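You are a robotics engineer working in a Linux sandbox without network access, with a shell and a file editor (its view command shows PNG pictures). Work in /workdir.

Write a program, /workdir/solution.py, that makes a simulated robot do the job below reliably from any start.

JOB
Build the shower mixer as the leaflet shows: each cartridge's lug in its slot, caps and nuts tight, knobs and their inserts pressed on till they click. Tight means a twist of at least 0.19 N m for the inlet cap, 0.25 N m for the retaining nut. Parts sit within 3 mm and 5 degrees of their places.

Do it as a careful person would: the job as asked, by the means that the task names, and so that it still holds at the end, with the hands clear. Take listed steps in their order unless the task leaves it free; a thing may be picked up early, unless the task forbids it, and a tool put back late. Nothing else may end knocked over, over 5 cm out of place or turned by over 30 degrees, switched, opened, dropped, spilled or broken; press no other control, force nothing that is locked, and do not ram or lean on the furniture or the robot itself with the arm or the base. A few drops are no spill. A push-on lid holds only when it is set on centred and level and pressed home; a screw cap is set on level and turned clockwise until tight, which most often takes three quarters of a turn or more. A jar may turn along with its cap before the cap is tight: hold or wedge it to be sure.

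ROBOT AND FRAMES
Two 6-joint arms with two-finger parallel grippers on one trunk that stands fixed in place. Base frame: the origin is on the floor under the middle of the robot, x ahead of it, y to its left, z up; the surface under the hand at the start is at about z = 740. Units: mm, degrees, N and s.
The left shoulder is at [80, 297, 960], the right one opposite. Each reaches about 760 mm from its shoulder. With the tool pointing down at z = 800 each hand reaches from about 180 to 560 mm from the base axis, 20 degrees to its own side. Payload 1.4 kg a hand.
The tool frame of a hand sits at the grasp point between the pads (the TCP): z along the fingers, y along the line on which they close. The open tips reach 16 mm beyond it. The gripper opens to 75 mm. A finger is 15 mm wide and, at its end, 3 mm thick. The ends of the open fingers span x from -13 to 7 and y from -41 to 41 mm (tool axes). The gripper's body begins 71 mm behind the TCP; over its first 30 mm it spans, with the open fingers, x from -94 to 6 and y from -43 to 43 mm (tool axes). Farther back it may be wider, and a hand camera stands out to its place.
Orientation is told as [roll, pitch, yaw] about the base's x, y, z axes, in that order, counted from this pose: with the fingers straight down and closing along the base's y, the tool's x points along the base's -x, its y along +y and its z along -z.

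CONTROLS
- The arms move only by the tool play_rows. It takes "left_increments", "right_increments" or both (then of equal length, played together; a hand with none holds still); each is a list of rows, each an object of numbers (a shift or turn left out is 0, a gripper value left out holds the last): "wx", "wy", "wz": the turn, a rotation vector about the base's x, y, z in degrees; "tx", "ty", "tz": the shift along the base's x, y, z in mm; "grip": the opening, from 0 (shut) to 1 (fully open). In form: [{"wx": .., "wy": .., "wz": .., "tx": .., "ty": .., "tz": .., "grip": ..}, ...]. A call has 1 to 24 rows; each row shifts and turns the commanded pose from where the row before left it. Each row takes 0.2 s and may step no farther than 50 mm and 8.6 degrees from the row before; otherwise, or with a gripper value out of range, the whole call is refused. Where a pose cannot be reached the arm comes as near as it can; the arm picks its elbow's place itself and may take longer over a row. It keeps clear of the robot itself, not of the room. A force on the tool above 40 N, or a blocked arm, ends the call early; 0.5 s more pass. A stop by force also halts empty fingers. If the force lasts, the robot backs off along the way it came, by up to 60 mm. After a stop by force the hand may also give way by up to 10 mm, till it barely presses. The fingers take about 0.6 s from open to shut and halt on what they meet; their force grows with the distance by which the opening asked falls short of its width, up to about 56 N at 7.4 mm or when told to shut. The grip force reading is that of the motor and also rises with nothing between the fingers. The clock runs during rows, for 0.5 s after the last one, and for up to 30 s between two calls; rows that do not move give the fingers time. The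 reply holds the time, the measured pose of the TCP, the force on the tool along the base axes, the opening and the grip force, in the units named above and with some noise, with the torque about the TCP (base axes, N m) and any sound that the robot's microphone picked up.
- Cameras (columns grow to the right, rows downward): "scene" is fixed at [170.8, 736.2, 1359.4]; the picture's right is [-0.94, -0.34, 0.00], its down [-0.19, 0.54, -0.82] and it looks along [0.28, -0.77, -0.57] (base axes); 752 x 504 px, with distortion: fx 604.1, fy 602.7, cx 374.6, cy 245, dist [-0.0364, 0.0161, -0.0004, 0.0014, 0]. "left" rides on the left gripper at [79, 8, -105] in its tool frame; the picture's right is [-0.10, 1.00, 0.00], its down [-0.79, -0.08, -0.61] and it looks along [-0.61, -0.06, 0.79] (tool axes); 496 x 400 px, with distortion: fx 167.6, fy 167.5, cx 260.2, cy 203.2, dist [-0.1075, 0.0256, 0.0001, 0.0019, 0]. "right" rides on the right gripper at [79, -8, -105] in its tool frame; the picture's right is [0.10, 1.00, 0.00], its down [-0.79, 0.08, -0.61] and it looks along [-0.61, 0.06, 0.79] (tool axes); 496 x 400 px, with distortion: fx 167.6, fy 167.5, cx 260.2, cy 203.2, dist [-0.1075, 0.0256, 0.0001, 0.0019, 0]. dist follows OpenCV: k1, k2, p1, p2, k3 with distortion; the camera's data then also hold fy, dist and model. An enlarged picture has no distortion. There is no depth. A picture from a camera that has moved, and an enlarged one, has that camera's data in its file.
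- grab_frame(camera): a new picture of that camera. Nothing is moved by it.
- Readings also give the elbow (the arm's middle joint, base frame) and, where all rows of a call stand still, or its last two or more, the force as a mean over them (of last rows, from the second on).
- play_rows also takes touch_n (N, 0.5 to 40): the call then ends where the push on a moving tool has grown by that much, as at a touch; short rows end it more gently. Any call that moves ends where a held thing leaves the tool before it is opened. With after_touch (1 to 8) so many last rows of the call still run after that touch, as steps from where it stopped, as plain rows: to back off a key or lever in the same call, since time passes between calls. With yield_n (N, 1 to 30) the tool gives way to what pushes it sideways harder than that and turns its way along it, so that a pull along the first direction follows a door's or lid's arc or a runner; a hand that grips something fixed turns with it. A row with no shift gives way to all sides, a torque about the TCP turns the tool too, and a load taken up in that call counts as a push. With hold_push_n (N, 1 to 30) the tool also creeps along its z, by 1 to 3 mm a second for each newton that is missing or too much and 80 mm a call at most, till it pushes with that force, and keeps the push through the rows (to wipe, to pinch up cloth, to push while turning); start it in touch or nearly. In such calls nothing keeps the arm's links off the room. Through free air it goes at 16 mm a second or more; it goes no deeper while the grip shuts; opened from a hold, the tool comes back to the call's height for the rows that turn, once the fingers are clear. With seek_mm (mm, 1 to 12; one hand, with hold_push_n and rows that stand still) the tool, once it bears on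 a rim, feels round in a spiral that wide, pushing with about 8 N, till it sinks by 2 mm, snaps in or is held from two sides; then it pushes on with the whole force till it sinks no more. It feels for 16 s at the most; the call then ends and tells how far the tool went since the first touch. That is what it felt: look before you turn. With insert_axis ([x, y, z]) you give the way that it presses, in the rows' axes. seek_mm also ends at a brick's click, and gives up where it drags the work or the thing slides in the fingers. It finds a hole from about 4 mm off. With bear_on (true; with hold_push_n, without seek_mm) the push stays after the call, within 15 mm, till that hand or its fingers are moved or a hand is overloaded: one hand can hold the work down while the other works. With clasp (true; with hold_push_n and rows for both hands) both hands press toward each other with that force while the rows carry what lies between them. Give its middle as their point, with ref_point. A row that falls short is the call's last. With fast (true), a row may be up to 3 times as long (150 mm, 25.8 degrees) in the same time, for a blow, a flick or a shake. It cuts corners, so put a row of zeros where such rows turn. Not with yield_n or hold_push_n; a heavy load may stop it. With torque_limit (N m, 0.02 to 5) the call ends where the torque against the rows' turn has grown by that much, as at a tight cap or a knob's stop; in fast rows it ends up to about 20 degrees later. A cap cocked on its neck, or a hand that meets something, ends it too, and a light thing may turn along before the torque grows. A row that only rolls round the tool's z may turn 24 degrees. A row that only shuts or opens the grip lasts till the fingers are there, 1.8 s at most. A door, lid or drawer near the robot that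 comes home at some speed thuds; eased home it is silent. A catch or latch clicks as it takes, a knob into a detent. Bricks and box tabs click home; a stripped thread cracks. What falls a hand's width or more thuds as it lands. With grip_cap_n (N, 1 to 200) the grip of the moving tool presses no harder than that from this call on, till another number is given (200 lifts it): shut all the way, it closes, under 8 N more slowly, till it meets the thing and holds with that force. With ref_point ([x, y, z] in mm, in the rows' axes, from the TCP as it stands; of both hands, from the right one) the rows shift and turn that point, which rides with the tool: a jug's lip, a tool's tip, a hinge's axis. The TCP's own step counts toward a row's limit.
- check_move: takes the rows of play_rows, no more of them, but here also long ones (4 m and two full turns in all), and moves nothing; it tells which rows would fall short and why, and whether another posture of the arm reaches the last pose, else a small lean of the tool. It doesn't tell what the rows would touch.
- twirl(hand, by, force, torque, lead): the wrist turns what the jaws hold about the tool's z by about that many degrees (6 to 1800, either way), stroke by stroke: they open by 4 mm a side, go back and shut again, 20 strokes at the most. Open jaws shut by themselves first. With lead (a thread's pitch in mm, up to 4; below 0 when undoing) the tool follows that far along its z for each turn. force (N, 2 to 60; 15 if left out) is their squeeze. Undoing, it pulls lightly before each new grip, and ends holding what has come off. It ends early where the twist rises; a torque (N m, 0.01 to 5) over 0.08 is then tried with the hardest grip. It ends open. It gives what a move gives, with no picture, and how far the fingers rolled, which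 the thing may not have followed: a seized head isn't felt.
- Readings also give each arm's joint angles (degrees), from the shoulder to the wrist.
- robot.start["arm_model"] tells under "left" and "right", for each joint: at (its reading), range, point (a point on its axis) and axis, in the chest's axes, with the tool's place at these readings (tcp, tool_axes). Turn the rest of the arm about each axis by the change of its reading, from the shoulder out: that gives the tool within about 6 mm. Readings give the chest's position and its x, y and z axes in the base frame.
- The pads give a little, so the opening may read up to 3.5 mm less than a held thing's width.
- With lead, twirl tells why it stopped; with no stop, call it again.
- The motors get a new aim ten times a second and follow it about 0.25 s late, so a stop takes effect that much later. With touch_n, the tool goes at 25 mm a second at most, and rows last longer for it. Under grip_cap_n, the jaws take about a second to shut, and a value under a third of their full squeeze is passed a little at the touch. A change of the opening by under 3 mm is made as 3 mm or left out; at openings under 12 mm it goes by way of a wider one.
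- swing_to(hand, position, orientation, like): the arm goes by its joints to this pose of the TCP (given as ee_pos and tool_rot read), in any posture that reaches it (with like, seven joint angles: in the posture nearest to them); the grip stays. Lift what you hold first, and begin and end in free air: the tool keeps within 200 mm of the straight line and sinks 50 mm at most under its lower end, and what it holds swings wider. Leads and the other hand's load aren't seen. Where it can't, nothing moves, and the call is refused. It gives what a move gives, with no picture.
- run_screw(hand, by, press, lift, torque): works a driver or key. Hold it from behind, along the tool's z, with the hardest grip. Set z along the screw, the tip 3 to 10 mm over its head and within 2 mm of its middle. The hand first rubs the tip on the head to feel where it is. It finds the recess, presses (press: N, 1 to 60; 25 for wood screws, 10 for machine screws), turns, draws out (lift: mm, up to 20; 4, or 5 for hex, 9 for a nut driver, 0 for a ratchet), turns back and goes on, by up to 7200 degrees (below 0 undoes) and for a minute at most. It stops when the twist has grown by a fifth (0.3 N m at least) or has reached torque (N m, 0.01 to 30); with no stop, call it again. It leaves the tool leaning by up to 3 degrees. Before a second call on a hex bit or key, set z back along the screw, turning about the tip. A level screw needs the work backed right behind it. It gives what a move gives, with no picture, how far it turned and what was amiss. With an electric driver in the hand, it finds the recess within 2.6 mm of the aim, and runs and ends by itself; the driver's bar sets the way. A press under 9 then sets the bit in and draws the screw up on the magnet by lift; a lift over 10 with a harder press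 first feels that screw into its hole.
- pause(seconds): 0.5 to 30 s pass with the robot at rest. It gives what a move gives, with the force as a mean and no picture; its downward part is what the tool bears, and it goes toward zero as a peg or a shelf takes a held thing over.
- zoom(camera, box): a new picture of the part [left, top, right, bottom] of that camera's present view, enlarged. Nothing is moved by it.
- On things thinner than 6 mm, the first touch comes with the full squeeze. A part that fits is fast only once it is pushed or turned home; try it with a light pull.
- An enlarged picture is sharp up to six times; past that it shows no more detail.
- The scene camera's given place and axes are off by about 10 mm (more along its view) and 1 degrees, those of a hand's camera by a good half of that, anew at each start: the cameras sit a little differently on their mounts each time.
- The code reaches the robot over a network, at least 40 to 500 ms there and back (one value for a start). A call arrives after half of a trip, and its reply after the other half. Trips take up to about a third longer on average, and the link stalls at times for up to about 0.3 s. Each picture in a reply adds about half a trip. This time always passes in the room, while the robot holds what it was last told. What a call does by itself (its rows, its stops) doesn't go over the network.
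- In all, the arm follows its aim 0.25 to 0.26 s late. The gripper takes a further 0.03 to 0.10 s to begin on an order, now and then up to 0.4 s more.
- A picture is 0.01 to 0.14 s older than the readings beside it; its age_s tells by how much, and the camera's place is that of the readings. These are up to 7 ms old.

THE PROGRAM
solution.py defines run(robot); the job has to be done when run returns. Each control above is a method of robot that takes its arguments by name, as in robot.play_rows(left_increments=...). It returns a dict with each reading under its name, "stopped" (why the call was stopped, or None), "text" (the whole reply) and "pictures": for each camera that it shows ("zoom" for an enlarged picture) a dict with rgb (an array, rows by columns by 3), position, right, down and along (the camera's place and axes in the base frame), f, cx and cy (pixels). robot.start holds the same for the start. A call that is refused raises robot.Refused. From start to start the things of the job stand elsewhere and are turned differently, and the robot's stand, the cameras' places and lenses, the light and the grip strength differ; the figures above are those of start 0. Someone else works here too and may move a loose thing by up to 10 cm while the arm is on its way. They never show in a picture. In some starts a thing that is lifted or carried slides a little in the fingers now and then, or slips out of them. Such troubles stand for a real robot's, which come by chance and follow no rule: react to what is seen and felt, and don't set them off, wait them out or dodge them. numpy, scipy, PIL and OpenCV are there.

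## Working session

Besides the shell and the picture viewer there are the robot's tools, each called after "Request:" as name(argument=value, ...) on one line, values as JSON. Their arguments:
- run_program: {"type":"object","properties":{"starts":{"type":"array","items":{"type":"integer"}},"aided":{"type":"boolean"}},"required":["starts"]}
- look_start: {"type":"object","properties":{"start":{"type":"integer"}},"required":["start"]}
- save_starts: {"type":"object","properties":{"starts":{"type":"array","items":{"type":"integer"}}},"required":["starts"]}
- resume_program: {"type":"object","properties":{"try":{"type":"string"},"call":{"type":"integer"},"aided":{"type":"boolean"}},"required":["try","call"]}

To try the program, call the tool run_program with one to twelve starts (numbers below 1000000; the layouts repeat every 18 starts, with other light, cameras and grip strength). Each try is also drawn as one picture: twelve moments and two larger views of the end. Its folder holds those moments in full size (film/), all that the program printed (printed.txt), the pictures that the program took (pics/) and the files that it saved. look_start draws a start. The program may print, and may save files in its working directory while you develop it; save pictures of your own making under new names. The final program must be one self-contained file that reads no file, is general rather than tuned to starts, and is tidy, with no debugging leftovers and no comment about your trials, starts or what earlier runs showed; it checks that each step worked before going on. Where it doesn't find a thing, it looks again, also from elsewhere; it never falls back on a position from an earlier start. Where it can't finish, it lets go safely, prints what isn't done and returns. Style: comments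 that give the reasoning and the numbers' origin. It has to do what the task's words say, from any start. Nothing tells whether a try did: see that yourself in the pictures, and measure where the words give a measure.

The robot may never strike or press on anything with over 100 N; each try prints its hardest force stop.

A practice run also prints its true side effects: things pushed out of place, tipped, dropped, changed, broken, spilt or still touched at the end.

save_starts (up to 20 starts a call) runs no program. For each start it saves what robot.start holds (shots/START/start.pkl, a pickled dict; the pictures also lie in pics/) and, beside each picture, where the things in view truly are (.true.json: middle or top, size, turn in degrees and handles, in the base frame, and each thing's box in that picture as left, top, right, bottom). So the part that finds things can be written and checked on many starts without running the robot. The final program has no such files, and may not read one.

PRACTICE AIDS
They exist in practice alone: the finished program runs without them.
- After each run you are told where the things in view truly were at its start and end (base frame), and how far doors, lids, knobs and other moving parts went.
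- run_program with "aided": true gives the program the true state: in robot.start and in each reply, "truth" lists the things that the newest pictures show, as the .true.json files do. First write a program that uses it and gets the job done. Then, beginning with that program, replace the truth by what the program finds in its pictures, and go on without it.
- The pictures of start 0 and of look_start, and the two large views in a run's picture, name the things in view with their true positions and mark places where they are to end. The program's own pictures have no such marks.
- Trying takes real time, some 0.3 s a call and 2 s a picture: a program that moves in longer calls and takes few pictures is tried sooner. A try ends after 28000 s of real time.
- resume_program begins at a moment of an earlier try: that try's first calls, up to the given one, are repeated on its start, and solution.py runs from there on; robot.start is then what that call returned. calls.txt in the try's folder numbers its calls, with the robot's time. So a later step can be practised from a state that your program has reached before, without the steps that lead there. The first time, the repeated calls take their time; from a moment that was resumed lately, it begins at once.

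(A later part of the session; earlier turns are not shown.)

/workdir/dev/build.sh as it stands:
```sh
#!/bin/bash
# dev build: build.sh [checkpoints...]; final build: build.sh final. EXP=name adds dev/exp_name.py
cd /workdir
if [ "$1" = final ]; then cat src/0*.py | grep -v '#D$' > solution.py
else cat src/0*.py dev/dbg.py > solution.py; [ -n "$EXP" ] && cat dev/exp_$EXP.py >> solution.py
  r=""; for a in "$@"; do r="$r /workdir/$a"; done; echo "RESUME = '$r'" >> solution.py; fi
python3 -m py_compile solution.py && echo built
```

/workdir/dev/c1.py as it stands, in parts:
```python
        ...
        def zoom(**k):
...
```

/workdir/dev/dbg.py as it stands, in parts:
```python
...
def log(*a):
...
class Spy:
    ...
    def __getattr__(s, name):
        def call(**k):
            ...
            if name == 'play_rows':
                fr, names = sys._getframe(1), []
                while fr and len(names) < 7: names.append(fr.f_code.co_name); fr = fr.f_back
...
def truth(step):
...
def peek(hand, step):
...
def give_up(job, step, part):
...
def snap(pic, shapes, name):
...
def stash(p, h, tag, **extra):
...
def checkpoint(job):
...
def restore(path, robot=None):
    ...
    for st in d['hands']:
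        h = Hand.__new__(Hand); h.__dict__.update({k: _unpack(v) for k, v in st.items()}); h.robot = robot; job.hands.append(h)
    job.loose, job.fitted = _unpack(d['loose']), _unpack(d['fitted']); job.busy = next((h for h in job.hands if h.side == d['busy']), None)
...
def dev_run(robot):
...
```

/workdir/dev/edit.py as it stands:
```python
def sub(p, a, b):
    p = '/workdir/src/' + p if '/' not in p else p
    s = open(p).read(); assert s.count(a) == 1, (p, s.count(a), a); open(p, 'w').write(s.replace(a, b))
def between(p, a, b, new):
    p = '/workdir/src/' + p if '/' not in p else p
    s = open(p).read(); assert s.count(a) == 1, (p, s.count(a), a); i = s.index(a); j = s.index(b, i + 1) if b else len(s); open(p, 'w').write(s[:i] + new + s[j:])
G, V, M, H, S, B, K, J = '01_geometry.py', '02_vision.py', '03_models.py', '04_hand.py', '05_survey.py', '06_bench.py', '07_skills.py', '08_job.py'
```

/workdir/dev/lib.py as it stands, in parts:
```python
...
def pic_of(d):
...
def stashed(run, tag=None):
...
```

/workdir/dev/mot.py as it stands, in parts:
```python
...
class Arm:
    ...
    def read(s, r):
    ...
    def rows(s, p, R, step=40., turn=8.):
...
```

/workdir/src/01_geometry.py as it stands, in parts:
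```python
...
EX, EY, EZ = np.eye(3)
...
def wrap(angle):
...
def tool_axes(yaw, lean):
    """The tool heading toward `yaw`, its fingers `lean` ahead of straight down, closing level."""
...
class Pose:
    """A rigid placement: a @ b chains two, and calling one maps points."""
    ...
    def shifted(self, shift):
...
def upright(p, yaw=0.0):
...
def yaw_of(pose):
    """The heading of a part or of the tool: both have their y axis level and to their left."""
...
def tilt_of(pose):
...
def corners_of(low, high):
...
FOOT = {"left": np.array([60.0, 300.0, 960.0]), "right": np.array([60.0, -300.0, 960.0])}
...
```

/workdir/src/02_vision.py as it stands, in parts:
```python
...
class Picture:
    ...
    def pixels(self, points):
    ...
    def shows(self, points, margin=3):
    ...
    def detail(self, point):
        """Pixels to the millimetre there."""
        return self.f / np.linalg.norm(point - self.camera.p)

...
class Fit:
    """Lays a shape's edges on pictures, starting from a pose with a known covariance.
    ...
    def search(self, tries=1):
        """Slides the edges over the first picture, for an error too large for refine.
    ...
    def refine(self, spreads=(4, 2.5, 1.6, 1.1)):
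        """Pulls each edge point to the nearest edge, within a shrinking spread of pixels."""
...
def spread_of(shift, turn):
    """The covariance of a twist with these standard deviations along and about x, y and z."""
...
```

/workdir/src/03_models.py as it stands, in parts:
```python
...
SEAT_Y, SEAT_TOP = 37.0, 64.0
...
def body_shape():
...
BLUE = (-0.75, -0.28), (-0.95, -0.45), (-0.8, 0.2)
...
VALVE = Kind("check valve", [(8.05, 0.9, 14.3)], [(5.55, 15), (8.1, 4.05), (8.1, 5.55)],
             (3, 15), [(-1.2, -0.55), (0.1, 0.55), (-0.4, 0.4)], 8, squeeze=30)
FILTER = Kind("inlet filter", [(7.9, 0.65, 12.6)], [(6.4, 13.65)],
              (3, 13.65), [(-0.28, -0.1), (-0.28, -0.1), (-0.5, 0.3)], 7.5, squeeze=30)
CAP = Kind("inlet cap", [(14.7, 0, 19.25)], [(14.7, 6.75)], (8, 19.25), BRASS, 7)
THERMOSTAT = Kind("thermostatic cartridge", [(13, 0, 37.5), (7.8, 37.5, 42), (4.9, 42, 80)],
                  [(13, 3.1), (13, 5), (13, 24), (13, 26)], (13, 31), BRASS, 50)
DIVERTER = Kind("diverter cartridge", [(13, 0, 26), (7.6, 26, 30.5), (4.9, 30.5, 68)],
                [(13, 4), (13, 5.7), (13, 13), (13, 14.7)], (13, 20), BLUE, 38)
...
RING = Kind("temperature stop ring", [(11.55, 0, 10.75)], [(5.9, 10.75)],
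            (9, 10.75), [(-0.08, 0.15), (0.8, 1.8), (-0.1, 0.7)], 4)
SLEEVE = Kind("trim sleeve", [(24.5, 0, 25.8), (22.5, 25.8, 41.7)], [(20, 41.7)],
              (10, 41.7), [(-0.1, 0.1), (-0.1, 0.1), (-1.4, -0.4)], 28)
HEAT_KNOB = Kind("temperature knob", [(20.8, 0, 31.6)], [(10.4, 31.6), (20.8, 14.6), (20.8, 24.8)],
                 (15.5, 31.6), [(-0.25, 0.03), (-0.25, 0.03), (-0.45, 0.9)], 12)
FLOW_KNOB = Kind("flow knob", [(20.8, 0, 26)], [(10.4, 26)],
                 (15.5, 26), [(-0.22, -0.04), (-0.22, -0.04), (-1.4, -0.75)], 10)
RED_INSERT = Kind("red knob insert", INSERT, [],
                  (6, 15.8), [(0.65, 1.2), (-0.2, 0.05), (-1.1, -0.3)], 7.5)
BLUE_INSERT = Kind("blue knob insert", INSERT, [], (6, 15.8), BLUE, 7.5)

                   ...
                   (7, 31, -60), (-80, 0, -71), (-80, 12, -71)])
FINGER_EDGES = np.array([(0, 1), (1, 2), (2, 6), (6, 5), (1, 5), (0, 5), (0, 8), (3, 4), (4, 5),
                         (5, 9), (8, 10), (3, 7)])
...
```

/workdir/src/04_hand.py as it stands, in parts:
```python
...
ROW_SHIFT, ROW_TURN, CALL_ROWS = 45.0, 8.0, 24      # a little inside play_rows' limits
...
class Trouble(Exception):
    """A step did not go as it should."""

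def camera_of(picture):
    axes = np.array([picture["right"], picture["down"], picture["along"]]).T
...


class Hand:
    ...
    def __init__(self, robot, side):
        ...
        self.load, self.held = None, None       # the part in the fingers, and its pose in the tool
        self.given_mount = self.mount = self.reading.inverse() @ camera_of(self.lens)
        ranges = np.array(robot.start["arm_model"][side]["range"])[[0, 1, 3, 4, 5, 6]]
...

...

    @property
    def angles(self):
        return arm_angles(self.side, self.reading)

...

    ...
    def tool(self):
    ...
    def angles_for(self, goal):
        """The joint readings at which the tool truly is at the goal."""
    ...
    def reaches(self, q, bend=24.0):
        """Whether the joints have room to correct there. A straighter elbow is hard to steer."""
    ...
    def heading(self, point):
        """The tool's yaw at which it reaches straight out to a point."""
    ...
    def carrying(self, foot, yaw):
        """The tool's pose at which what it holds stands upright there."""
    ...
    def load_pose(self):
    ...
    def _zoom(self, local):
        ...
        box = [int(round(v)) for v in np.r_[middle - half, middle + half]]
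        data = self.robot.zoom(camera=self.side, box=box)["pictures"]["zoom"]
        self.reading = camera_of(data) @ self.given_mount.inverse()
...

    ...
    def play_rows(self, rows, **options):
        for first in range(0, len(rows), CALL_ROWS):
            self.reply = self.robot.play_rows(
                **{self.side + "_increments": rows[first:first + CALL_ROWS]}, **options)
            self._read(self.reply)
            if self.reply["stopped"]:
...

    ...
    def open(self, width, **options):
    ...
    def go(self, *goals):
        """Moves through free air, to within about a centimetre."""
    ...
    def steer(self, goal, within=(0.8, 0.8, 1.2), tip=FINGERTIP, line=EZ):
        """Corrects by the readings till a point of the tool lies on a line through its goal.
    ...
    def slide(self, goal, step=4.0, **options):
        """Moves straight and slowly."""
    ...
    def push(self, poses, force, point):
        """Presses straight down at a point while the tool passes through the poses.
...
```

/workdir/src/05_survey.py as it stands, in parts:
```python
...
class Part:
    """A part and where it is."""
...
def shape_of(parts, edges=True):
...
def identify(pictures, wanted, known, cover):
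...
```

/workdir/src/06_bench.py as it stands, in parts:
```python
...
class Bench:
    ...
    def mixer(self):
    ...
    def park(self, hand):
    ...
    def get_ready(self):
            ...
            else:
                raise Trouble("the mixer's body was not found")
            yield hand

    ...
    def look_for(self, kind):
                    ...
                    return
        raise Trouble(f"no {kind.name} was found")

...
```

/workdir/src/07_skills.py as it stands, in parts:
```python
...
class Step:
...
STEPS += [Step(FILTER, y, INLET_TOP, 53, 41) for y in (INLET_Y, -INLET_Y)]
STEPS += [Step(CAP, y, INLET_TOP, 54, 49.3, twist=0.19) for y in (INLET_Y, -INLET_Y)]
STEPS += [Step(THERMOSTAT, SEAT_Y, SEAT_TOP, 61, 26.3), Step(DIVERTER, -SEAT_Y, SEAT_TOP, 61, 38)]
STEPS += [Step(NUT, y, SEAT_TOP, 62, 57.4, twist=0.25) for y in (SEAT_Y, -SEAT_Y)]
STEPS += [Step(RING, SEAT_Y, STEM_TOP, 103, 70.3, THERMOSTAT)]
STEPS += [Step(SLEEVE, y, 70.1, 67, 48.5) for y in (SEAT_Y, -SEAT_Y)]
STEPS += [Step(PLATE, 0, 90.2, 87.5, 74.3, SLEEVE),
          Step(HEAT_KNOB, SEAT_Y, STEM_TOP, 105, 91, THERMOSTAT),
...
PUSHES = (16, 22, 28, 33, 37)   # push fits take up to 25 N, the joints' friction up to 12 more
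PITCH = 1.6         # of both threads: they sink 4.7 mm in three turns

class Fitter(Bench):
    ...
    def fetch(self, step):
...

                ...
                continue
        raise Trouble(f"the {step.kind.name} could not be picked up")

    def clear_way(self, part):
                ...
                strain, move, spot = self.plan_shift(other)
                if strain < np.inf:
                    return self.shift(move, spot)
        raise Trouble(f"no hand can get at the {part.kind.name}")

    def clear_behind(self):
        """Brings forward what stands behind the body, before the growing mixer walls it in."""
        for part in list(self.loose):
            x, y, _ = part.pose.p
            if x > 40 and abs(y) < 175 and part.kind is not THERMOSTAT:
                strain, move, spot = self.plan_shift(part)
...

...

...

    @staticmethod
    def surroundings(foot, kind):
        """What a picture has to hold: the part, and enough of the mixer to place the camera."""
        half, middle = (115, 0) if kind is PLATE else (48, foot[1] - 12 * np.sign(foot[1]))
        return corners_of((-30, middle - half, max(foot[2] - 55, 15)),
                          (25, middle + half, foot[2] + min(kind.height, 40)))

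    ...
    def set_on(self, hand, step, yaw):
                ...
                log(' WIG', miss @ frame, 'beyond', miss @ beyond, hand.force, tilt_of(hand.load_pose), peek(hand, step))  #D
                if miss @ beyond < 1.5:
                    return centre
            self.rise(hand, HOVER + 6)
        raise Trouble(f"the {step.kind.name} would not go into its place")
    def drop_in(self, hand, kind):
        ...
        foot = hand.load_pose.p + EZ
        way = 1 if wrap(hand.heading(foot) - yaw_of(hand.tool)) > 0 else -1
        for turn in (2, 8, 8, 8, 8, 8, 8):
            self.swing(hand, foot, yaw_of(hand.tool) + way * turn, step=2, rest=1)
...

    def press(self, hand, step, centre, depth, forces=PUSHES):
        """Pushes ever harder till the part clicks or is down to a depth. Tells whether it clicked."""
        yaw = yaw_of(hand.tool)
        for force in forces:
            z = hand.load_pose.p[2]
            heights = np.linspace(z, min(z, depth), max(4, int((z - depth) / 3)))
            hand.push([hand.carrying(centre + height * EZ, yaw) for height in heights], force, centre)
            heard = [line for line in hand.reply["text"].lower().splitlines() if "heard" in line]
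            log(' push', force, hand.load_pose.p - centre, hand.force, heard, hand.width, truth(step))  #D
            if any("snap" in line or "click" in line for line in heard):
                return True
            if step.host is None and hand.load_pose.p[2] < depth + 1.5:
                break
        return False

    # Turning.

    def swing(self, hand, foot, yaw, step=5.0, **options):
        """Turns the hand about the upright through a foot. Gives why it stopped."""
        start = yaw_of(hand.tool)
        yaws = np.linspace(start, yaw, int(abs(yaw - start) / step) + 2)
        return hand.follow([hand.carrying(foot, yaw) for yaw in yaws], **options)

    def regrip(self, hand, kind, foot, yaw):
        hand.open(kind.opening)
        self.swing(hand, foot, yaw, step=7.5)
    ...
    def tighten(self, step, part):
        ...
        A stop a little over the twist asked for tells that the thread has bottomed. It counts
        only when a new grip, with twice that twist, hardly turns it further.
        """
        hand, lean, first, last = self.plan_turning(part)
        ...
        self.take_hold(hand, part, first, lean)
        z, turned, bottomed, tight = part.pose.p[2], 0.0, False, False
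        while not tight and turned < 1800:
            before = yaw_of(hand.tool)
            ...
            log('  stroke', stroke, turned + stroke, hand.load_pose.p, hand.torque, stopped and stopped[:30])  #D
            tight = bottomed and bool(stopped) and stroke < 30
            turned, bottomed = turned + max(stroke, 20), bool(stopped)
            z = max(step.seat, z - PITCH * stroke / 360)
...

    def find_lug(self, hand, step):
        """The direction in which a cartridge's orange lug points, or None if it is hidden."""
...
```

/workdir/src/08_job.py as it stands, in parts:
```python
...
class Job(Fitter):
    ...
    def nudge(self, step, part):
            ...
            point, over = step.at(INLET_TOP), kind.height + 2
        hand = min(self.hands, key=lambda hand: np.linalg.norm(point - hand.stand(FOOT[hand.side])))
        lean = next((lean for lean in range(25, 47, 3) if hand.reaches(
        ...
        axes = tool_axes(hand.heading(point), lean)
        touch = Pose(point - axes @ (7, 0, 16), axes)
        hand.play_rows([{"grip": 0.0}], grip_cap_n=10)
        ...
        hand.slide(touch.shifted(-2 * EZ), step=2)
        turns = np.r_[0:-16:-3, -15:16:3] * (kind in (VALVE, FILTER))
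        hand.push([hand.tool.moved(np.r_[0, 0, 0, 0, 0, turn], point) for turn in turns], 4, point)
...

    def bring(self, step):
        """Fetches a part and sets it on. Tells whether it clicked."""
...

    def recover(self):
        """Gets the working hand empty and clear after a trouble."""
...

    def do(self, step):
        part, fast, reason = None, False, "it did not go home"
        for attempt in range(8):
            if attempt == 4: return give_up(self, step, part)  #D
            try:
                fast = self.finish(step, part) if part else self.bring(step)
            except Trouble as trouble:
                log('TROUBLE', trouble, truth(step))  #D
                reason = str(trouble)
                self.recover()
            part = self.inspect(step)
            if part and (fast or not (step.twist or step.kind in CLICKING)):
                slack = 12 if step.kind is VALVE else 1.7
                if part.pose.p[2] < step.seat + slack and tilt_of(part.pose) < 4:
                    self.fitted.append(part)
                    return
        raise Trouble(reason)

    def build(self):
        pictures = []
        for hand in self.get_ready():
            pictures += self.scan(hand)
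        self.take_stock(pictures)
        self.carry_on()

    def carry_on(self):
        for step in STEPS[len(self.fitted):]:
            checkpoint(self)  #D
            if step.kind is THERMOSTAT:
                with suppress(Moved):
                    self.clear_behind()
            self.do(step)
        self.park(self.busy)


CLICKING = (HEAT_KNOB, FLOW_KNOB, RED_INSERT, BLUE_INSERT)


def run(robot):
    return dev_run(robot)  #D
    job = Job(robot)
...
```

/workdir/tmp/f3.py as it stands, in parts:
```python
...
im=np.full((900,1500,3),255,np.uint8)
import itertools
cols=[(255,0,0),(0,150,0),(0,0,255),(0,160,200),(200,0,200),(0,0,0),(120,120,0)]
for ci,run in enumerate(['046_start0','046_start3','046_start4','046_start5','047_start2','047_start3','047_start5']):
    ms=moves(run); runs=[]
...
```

```bash
cd /workdir && cat > tmp/e1.py <<'EOF'
exec(open('/workdir/dev/edit.py').read())
sub(V, "return self.f / np.linalg.norm(point - self.camera.p)", "return self.f / max((point - self.camera.p) @ self.camera.R[:, 2], 20)")
sub(M, '''(-1.1, -0.3)], 7.5)''', '''(-1.1, -0.3)], 8)''')
sub(M, '''(6, 15.8), BLUE, 7.5)''', '''(6, 15.8), BLUE, 8)''')
# clicks
sub(H, '''        self.given_mount = self.mount =''', '''        self.clicked = False                    # whether a click was heard since this was cleared
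        self.given_mount = self.mount =''')
sub(H, '''    @property
    def angles(self):''', '''    def _listen(self, reply):
        self.clicked |= bool(re.search("heard.*(snap|click)", reply["text"]))
        return reply

    @property
    def angles(self):''')
sub(H, '''data = self.robot.zoom(camera=self.side, box=box)["pictures"]["zoom"]''', '''data = self._listen(self.robot.zoom(camera=self.side, box=box))["pictures"]["zoom"]''')
sub(H, '''            self.reply = self.robot.play_rows(
                **{self.side + "_increments": rows[first:first + CALL_ROWS]}, **options)
''', '''            self.reply = self._listen(self.robot.play_rows(
                **{self.side + "_increments": rows[first:first + CALL_ROWS]}, **options))
''')
sub(G, "import itertools\n", "import itertools\nimport re\n")
# thresholds
sub(K, "INLET_TOP, 54, 49.3", "INLET_TOP, 55, 49.3")
sub(K, "SEAT_TOP, 61, 26.3), Step(DIVERTER, -SEAT_Y, SEAT_TOP, 61, 38)", "SEAT_TOP, 62, 26.3), Step(DIVERTER, -SEAT_Y, SEAT_TOP, 62, 38)")
sub(K, "SEAT_TOP, 62, 57.4", "SEAT_TOP, 63, 57.4")
sub(K, "90.2, 87.5, 74.3", "90.2, 88.5, 74.3")
# twist in
sub(K, '''                if miss @ beyond < 1.5:
                    return centre
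''', '''                if miss @ beyond > 1 and step.kind in (VALVE, FILTER):
                    # They fit so closely that they can bind right at the mouth.
                    for turn in (30, 0):
                        self.swing(hand, centre + (step.rim - 10) * EZ,
                                   yaw + turn * self.free_way(hand, yaw), step=3)
                    miss = hand.load_pose.p - centre - step.caught * EZ
                    log(' TWIST', miss @ frame, 'beyond', miss @ beyond, hand.force, tilt_of(hand.load_pose), peek(hand, step))  #D
                if miss @ beyond < 1.5:
                    return centre
''')
sub(K, '''        way = 1 if wrap(hand.heading(foot) - yaw_of(hand.tool)) > 0 else -1
''', '''        way = self.free_way(hand, yaw_of(hand.tool))
''')
sub(K, '''    def swing(self, hand''', '''    @staticmethod
    def free_way(hand, yaw):
        """Which way round the wrist has more room to turn from this yaw: 1 or -1."""
        return 1 if wrap(hand.heading(hand.tool.p) - yaw) > 0 else -1

    def swing(self, hand''')
between(K, "    def press(self, hand, step, centre, depth", "    # Turning.", '''    def press(self, hand, step, centre, depth, forces=PUSHES):
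        """Pushes the part in the fingers ever harder till it clicks or is down to a depth."""
        yaw = yaw_of(hand.tool)
        for force in forces:
            z = hand.load_pose.p[2]
            heights = np.linspace(z, min(z, depth), max(4, int((z - depth) / 3)))
            hand.push([hand.carrying(centre + height * EZ, yaw) for height in heights], force, centre)
            log(' push', force, hand.load_pose.p - centre, hand.force, hand.clicked, hand.width, truth(step))  #D
            if hand.clicked if step.kind in CLICKING else hand.load_pose.p[2] < depth + 2.5:
                break

    def touch(self, point, over, gap=0.0):
        """Sets the fingertips, `gap` apart, on a point, slowly from `over` it. Gives the hand."""
        hand = min(self.hands, key=lambda hand: np.linalg.norm(point - hand.stand(FOOT[hand.side])))
        poses = [Pose(point - axes @ TIP_EDGE, axes)
                 for axes in (tool_axes(hand.heading(point), lean) for lean in range(25, 47, 3))]
        pose = next((pose for pose in poses if hand.reaches(hand.angles_for(pose), 38)), poses[-1])
        hand.open(gap, grip_cap_n=10)
        self.travel(hand, pose.shifted((over + 12) * EZ))
        self.fix(hand, self.surroundings(point, CAP))
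        hand.steer(pose.shifted(over * EZ), (0.8, 0.8, 2))
        hand.slide(pose.shifted(-2 * EZ), step=2)
        return hand

''')
sub(M, "FINGER_EDGES =", "TIP_EDGE = np.array([7.0, 0, 16])      # the lowest edge of the fingertips when the hand leans\nFINGER_EDGES =")
sub(B, "axes @ (7, 0, 16), axes)", "axes @ TIP_EDGE, axes)")
between(K, "        z, turned, bottomed, tight =", "        while not tight", '''        z, turned, bottomed, balks, tight = part.pose.p[2], 0.0, False, 0, False
''')
sub(K, '''            tight = bottomed and bool(stopped) and stroke < 30
''', '''            balked = bool(stopped) and stroke < 30
            balks += balked
            tight = balked and (bottomed or balks > 1)
''')
sub(K, '''        only when a new grip, with twice that twist, hardly turns it further.
''', '''        only when a new grip, with twice that twist, hardly turns it further; or, where the
        fingers slip at so much, when the lesser twist twice fails to.
''')
between(K, "    def find_lug(self", None, '''    def find_lug(self, hand, step, z):
        """Looks at a cartridge in its bore. Gives its foot's height and where its lug points."""
        part = Part(step.kind, Pose(step.at(z)))
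        picture = self.fix(hand, self.surroundings(part.pose.p + 15 * EZ, step.kind),
                           shape_of([part], edges=False))
        pose = Fit([picture], step.kind.shape, part.pose, spread_of((0.5, 0.5, 3), (1, 1, 0.1)),
                   step.at(SEAT_TOP), self.mixer()).search().refine().pose
        # Brass is up to 0.36 redder than the wood, the orange lug 0.5 or more.
        tints = picture.tints() - picture.wood
        orange = np.clip((tints[..., 0] - 0.3) / 0.15, 0, 1) * (tints[..., 1] > 0.25)
        lug = LUG + (LUG_TOP[step.kind] - LUG_HEIGHT) * EZ
        angles, shares = np.arange(-180, 180), []
        for angle in angles:
            corners = picture.pixels(pose(upright(np.zeros(3), angle)(lug)))
            outline = cv2.convexHull(np.int32(16 * corners))
            inside = cv2.fillConvexPoly(np.zeros(orange.shape, np.uint8), outline, 1, shift=4) > 0
            shares.append(orange[inside].sum() / (inside.sum() + 1))
        weights = np.maximum(np.array(shares) - max(shares) + 0.15, 0)
        x, y = weights @ np.c_[np.cos(np.radians(angles)), np.sin(np.radians(angles))]
        if max(shares) < 0.25:      # it is behind the cartridge
            x, y, _ = pose.p - picture.camera.p
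        snap(picture, [(step.kind.shape, pose)], 'lug')  #D
        stash(picture, hand, 'lug', step=STEPS.index(step), truth=truth(step))  #D
        log(' lug', np.degrees(np.arctan2(y, x)), max(shares), pose.p, hand.load_pose.p[2], truth(step))  #D
        return pose.p[2], np.degrees(np.arctan2(y, x))

    def seat_cartridge(self, step, part):
        """Turns a cartridge in its bore till the lug is over the slot, then pushes it home."""
        hand, lean, first, last = self.plan_turning(part)
        log('TURN', hand.side, lean, first, last)  #D
        z, forces = part.pose.p[2], iter(PUSHES)
        part.pose = Pose(step.at(z))
        # The camera sees the lug best at yaw 0, and the arm pushes best straight ahead.
        best = np.clip(hand.heading(step.at(0)) / 2, last, first)
        self.take_hold(hand, part, best, lean)
        for _ in range(20):
            z, lug = self.find_lug(hand, step, z)
            turn, yaw = wrap(SLOT - lug), yaw_of(hand.tool)
            if z < step.seat + 2:
                break
            if abs(turn) < 2 or z < step.seat + LUG_HEIGHT - 1.3:
                force, before = next(forces, None), hand.load_pose.p[2]
                if force is None:
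                    break
                self.press(hand, step, step.at(0), step.seat, [force])
                z = max(step.seat, z + hand.load_pose.p[2] - before)
                continue
            if z < step.seat + LUG_HEIGHT + 3:      # the lug would drag on the rim
                hand.push([hand.carrying(step.at(z + k), yaw) for k in range(6)], -PUSHES[0], step.at(0))
                z += 4
            if abs(yaw + turn - best) > 15 or not last <= yaw + turn <= first:
                yaw = np.clip(best - turn, last, first)
                self.regrip(hand, step.kind, step.at(z), yaw)
            self.swing(hand, step.at(z), np.clip(yaw + turn, last, first), step=4, rest=1)
        self.let_go(hand, step.kind, STEM_TOP + 10)
''')
sub(K, '''PITCH = 1.6 ''', '''CLICKING = (HEAT_KNOB, FLOW_KNOB, RED_INSERT, BLUE_INSERT)
SLOT = 180          # the way that both slots face: toward the robot
LUG_TOP, LUG_HEIGHT = {THERMOSTAT: 37.0, DIVERTER: 25.5}, 6.3
LUG = corners_of((13, -2.5, 0), (16, 2.5, LUG_HEIGHT))
PITCH = 1.6 ''')
between(J, "        hand = min(self.hands, key=lambda hand: np.linalg.norm(point", "        turns = np.r_", '''        hand = self.touch(point, over)
''')
between(J, "    def bring(self, step):", "    def recover(self):", '''    def click_home(self, step, part):
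        """Presses on top of a knob or insert, where no finger can be caught under it."""
        point = part.pose(step.kind.height * EZ)
        hand = self.touch(point, 4, 26 * (step.kind in (HEAT_KNOB, FLOW_KNOB)))
        hand.clicked, pose = False, hand.tool
        for force in PUSHES[1:]:
            hand.push([pose.shifted(-k * EZ) for k in range(5)], force, point)
            log(' tip push', force, hand.tool(TIP_EDGE) - point, hand.force, hand.clicked, truth(step))  #D
            if hand.clicked:
                break
        self.rise(hand, 30)

    def bring(self, step):
        """Fetches a part and sets it on. Tells whether it clicked."""
        move = self.fetch(step)
        hand, kind = move.hand, step.kind
        hand.clicked = False
        centre = self.set_on(hand, step, move.last)
        if kind in LUG_TOP:
            # Deep enough for its first seal to hold it, with the lug well clear of the rim.
            self.press(hand, step, centre, max(step.seat + 12, 45), PUSHES[:2])
        elif kind in CLICKING and not hand.clicked:
            self.press(hand, step, centre, step.seat, PUSHES[:4])
        elif step.twist:
            # The thread is started before the fingers let go.
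            self.swing(hand, centre + (step.rim - 8) * EZ, move.last - 25, rest=1, torque_limit=0.3)
            log(' started', hand.load_pose.p - centre, truth(step))  #D
        elif kind in (VALVE, FILTER):
            self.drop_in(hand, kind)
        elif kind in (RING, SLEEVE):
            self.lower(hand, step, centre)
        top = hand.load_pose.p[2] + kind.height
        self.let_go(hand, kind, max(top, STEM_TOP) if abs(step.y) < 50 else top)
        return kind in CLICKING and hand.clicked

    def finish(self, step, part):
        """Works on a part that is on its place but not yet home. Tells whether it is made fast."""
        if step.twist:
            return self.tighten(step, part)
        if step.kind in CLICKING:
            self.click_home(step, part)     # what does not click at that push is home already
        elif step.kind in LUG_TOP:
            self.seat_cartridge(step, part)
        else:
            self.nudge(step, part)
        return step.kind in CLICKING

''')
between(J, "    def do(self, step):", None, '''    def do(self, step):
        """Works at a step till a look shows the part home, and it has clicked or is tight."""
        part, fast, upset, reason = None, False, False, "it did not go home"
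        for attempt in range(12):
            if attempt == 7: return give_up(self, step, part)  #D
            try:
                if upset:
                    self.recover()
                else:
                    fast = self.finish(step, part) if part else self.bring(step)
                part, upset = self.inspect(step), False
            except Trouble as trouble:
                log('TROUBLE', trouble, truth(step))  #D
                reason, upset = str(trouble), True
                continue
            if part and (fast or not (step.twist or step.kind in CLICKING)):
                # Parts look 1 to 2 mm higher than they are; of a seated valve little shows.
                slack = {VALVE: 12, FILTER: 2}.get(step.kind, 2.7)
                if part.pose.p[2] < step.seat + slack and tilt_of(part.pose) < 4:
                    self.fitted.append(part)
                    return
        raise Trouble(reason)

    def build(self):
        pictures = []
        for hand in self.get_ready():
            pictures += self.scan(hand)
        self.take_stock(pictures)
        self.carry_on()

    def carry_on(self):
        for step in STEPS[len(self.fitted):]:
            checkpoint(self)  #D
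            if step.kind is THERMOSTAT:
                self.clear_behind()
            self.do(step)
        self.park(self.busy)

    def break_off(self):
        """Sets down what is held and takes the hand away, as far as that can still be done."""
        for action in (self.recover, lambda: self.park(self.busy)):
            with suppress(Trouble):
                if self.busy:
                    action()


def run(robot):
    return dev_run(robot)  #D
    job = Job(robot)
    try:
        job.build()
        print("The mixer is built.")
    except Trouble as trouble:
        job.break_off()
        print(f"Stopped: {trouble}. Not fitted:",
              ", ".join(step.kind.name for step in STEPS[len(job.fitted):]))
''')
sub(K, '''                if strain < np.inf:
                    self.shift(move, spot)

    def take_hold''', '''                try:
                    if strain < np.inf:
                        self.shift(move, spot)
                except Trouble:     # it is looked for again when its turn comes
                    self.recover()

    def take_hold''')
sub(K, '''            if x > 40 and abs(y) < 175 and part.kind is not THERMOSTAT:''', '''            if part in self.loose and x > 40 and abs(y) < 175 and part.kind is not THERMOSTAT:''')
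sub(H, '''            self.reply = self._listen(self.robot.play_rows(
                **{self.side + "_increments": rows[first:first + CALL_ROWS]}, **options))
''', '''            self.reply = self._call(
                "play_rows", **{self.side + "_increments": rows[first:first + CALL_ROWS]}, **options)
''')
sub(H, '''self._listen(self.robot.zoom(camera=self.side, box=box))''', '''self._call("zoom", camera=self.side, box=box)''')
sub(H, '''    def _listen(self, reply):
''', '''    def _call(self, control, **arguments):
        try:
            reply = getattr(self.robot, control)(**arguments)
        except self.robot.Refused as refusal:
            self.command = self.reading
            raise Trouble(f"the robot refused a call ({refusal})") from refusal
''')
sub('/workdir/dev/dbg.py', "h.robot = robot; job", "h.robot = robot; h.clicked = False; job")
sub('/workdir/dev/dbg.py', "sys._getframe(1), []", "sys._getframe(2), []")
EOF
python3 tmp/e1.py && dev/build.sh && cat > tmp/t60.py <<'EOF'
exec(open('/workdir/dev/lib.py').read())
import sys
for st in map(int, sys.argv[1:]):
    D = stashed('054_start%d' % st, 'scan')[:14]
    pics = [pic_of(d) for d in D]
    t = time.time()
    found = identify(pics, [s.kind for s in STEPS], [], body_shape())
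    print(st, len(found), round(time.time() - t), [(p.kind.name[:9], round(float(p.sure), 2)) for p in found], flush=True)
EOF
(python3 tmp/t60.py 0 1 2 & python3 tmp/t60.py 3 4 5; wait)
```

```text
built
0 18 17 [('face plat', 0.64), ('trim slee', 0.71), ('thermosta', 0.69), ('trim slee', 0.67), ('retaining', 0.75), ('retaining', 0.73), ('flow knob', 0.71), ('temperatu', 0.64), ('check val', 0.79), ('check val', 0.78), ('temperatu', 0.76), ('inlet cap', 0.7), ('inlet cap', 0.69), ('red knob ', 0.66), ('blue knob', 0.6), ('inlet fil', 0.69), ('inlet fil', 0.67), ('diverter ', 0.49)]
3 18 18 [('face plat', 0.68), ('trim slee', 0.73), ('diverter ', 0.75), ('trim slee', 0.71), ('thermosta', 0.69), ('retaining', 0.76), ('retaining', 0.73), ('check val', 0.78), ('check val', 0.78), ('inlet cap', 0.74), ('inlet cap', 0.7), ('temperatu', 0.75), ('temperatu', 0.57), ('inlet fil', 0.71), ('inlet fil', 0.7), ('blue knob', 0.61), ('red knob ', 0.59), ('flow knob', 0.56)]
1 18 17 [('face plat', 0.64), ('diverter ', 0.71), ('thermosta', 0.69), ('trim slee', 0.68), ('retaining', 0.76), ('trim slee', 0.61), ('retaining', 0.71), ('flow knob', 0.68), ('check val', 0.77), ('check val', 0.76), ('temperatu', 0.61), ('temperatu', 0.76), ('inlet cap', 0.68), ('blue knob', 0.64), ('inlet cap', 0.65), ('inlet fil', 0.7), ('inlet fil', 0.68), ('red knob ', 0.59)]
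4 18 18 [('face plat', 0.68), ('diverter ', 0.73), ('trim slee', 0.7), ('trim slee', 0.68), ('thermosta', 0.67), ('retaining', 0.75), ('retaining', 0.71), ('flow knob', 0.7), ('check val', 0.79), ('check val', 0.78), ('temperatu', 0.63), ('inlet cap', 0.69), ('blue knob', 0.67), ('temperatu', 0.74), ('inlet cap', 0.67), ('red knob ', 0.64), ('inlet fil', 0.66), ('inlet fil', 0.64)]
5 18 17 [('thermosta', 0.71), ('face plat', 0.59), ('trim slee', 0.68), ('trim slee', 0.65), ('diverter ', 0.65), ('retaining', 0.73), ('retaining', 0.73), ('check val', 0.79), ('check val', 0.78), ('temperatu', 0.6), ('inlet cap', 0.7), ('inlet cap', 0.69), ('temperatu', 0.74), ('red knob ', 0.65), ('blue knob', 0.63), ('flow knob', 0.58), ('inlet fil', 0.66), ('inlet fil', 0.65)]
2 18 18 [('face plat', 0.65), ('thermosta', 0.71), ('diverter ', 0.69), ('trim slee', 0.67), ('retaining', 0.75), ('trim slee', 0.6), ('check val', 0.79), ('inlet cap', 0.74), ('retaining', 0.66), ('flow knob', 0.66), ('temperatu', 0.59), ('temperatu', 0.74), ('blue knob', 0.66), ('inlet cap', 0.66), ('check val', 0.63), ('red knob ', 0.6), ('inlet fil', 0.6), ('inlet fil', 0.59)]
```

```bash
cd /workdir && cat > tmp/e2.py <<'EOF'
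exec(open('/workdir/dev/edit.py').read())
sub(H, '''def camera_of(''', '''class Hopeless(Exception):
    """Nothing is left to try."""


def camera_of(''')
sub(B, 'raise Trouble(f"no {kind.name} was found")', 'raise Hopeless(f"no {kind.name} was found")')
sub(B, '''raise Trouble("the mixer's body was not found")''', '''raise Hopeless("the mixer's body was not found")''')
sub(K, 'raise Trouble(f"the {step.kind.name} could not be picked up")', 'raise Hopeless(f"the {step.kind.name} could not be picked up")')
sub(K, 'raise Trouble(f"no hand can get at the {part.kind.name}")', 'raise Hopeless(f"no hand can get at the {part.kind.name}")')
sub(J, '''        raise Trouble(reason)''', '''        raise Hopeless(reason)''')
sub(J, '''    except Trouble as trouble:
        job.break_off()''', '''    except (Trouble, Hopeless) as trouble:
        job.break_off()''')
sub(J, "if attempt == 7: return", "if attempt == 6: return")
EOF
python3 tmp/e2.py && dev/build.sh && rm -rf old/src_055 && cp -r src old/src_055
```

```text
built
```

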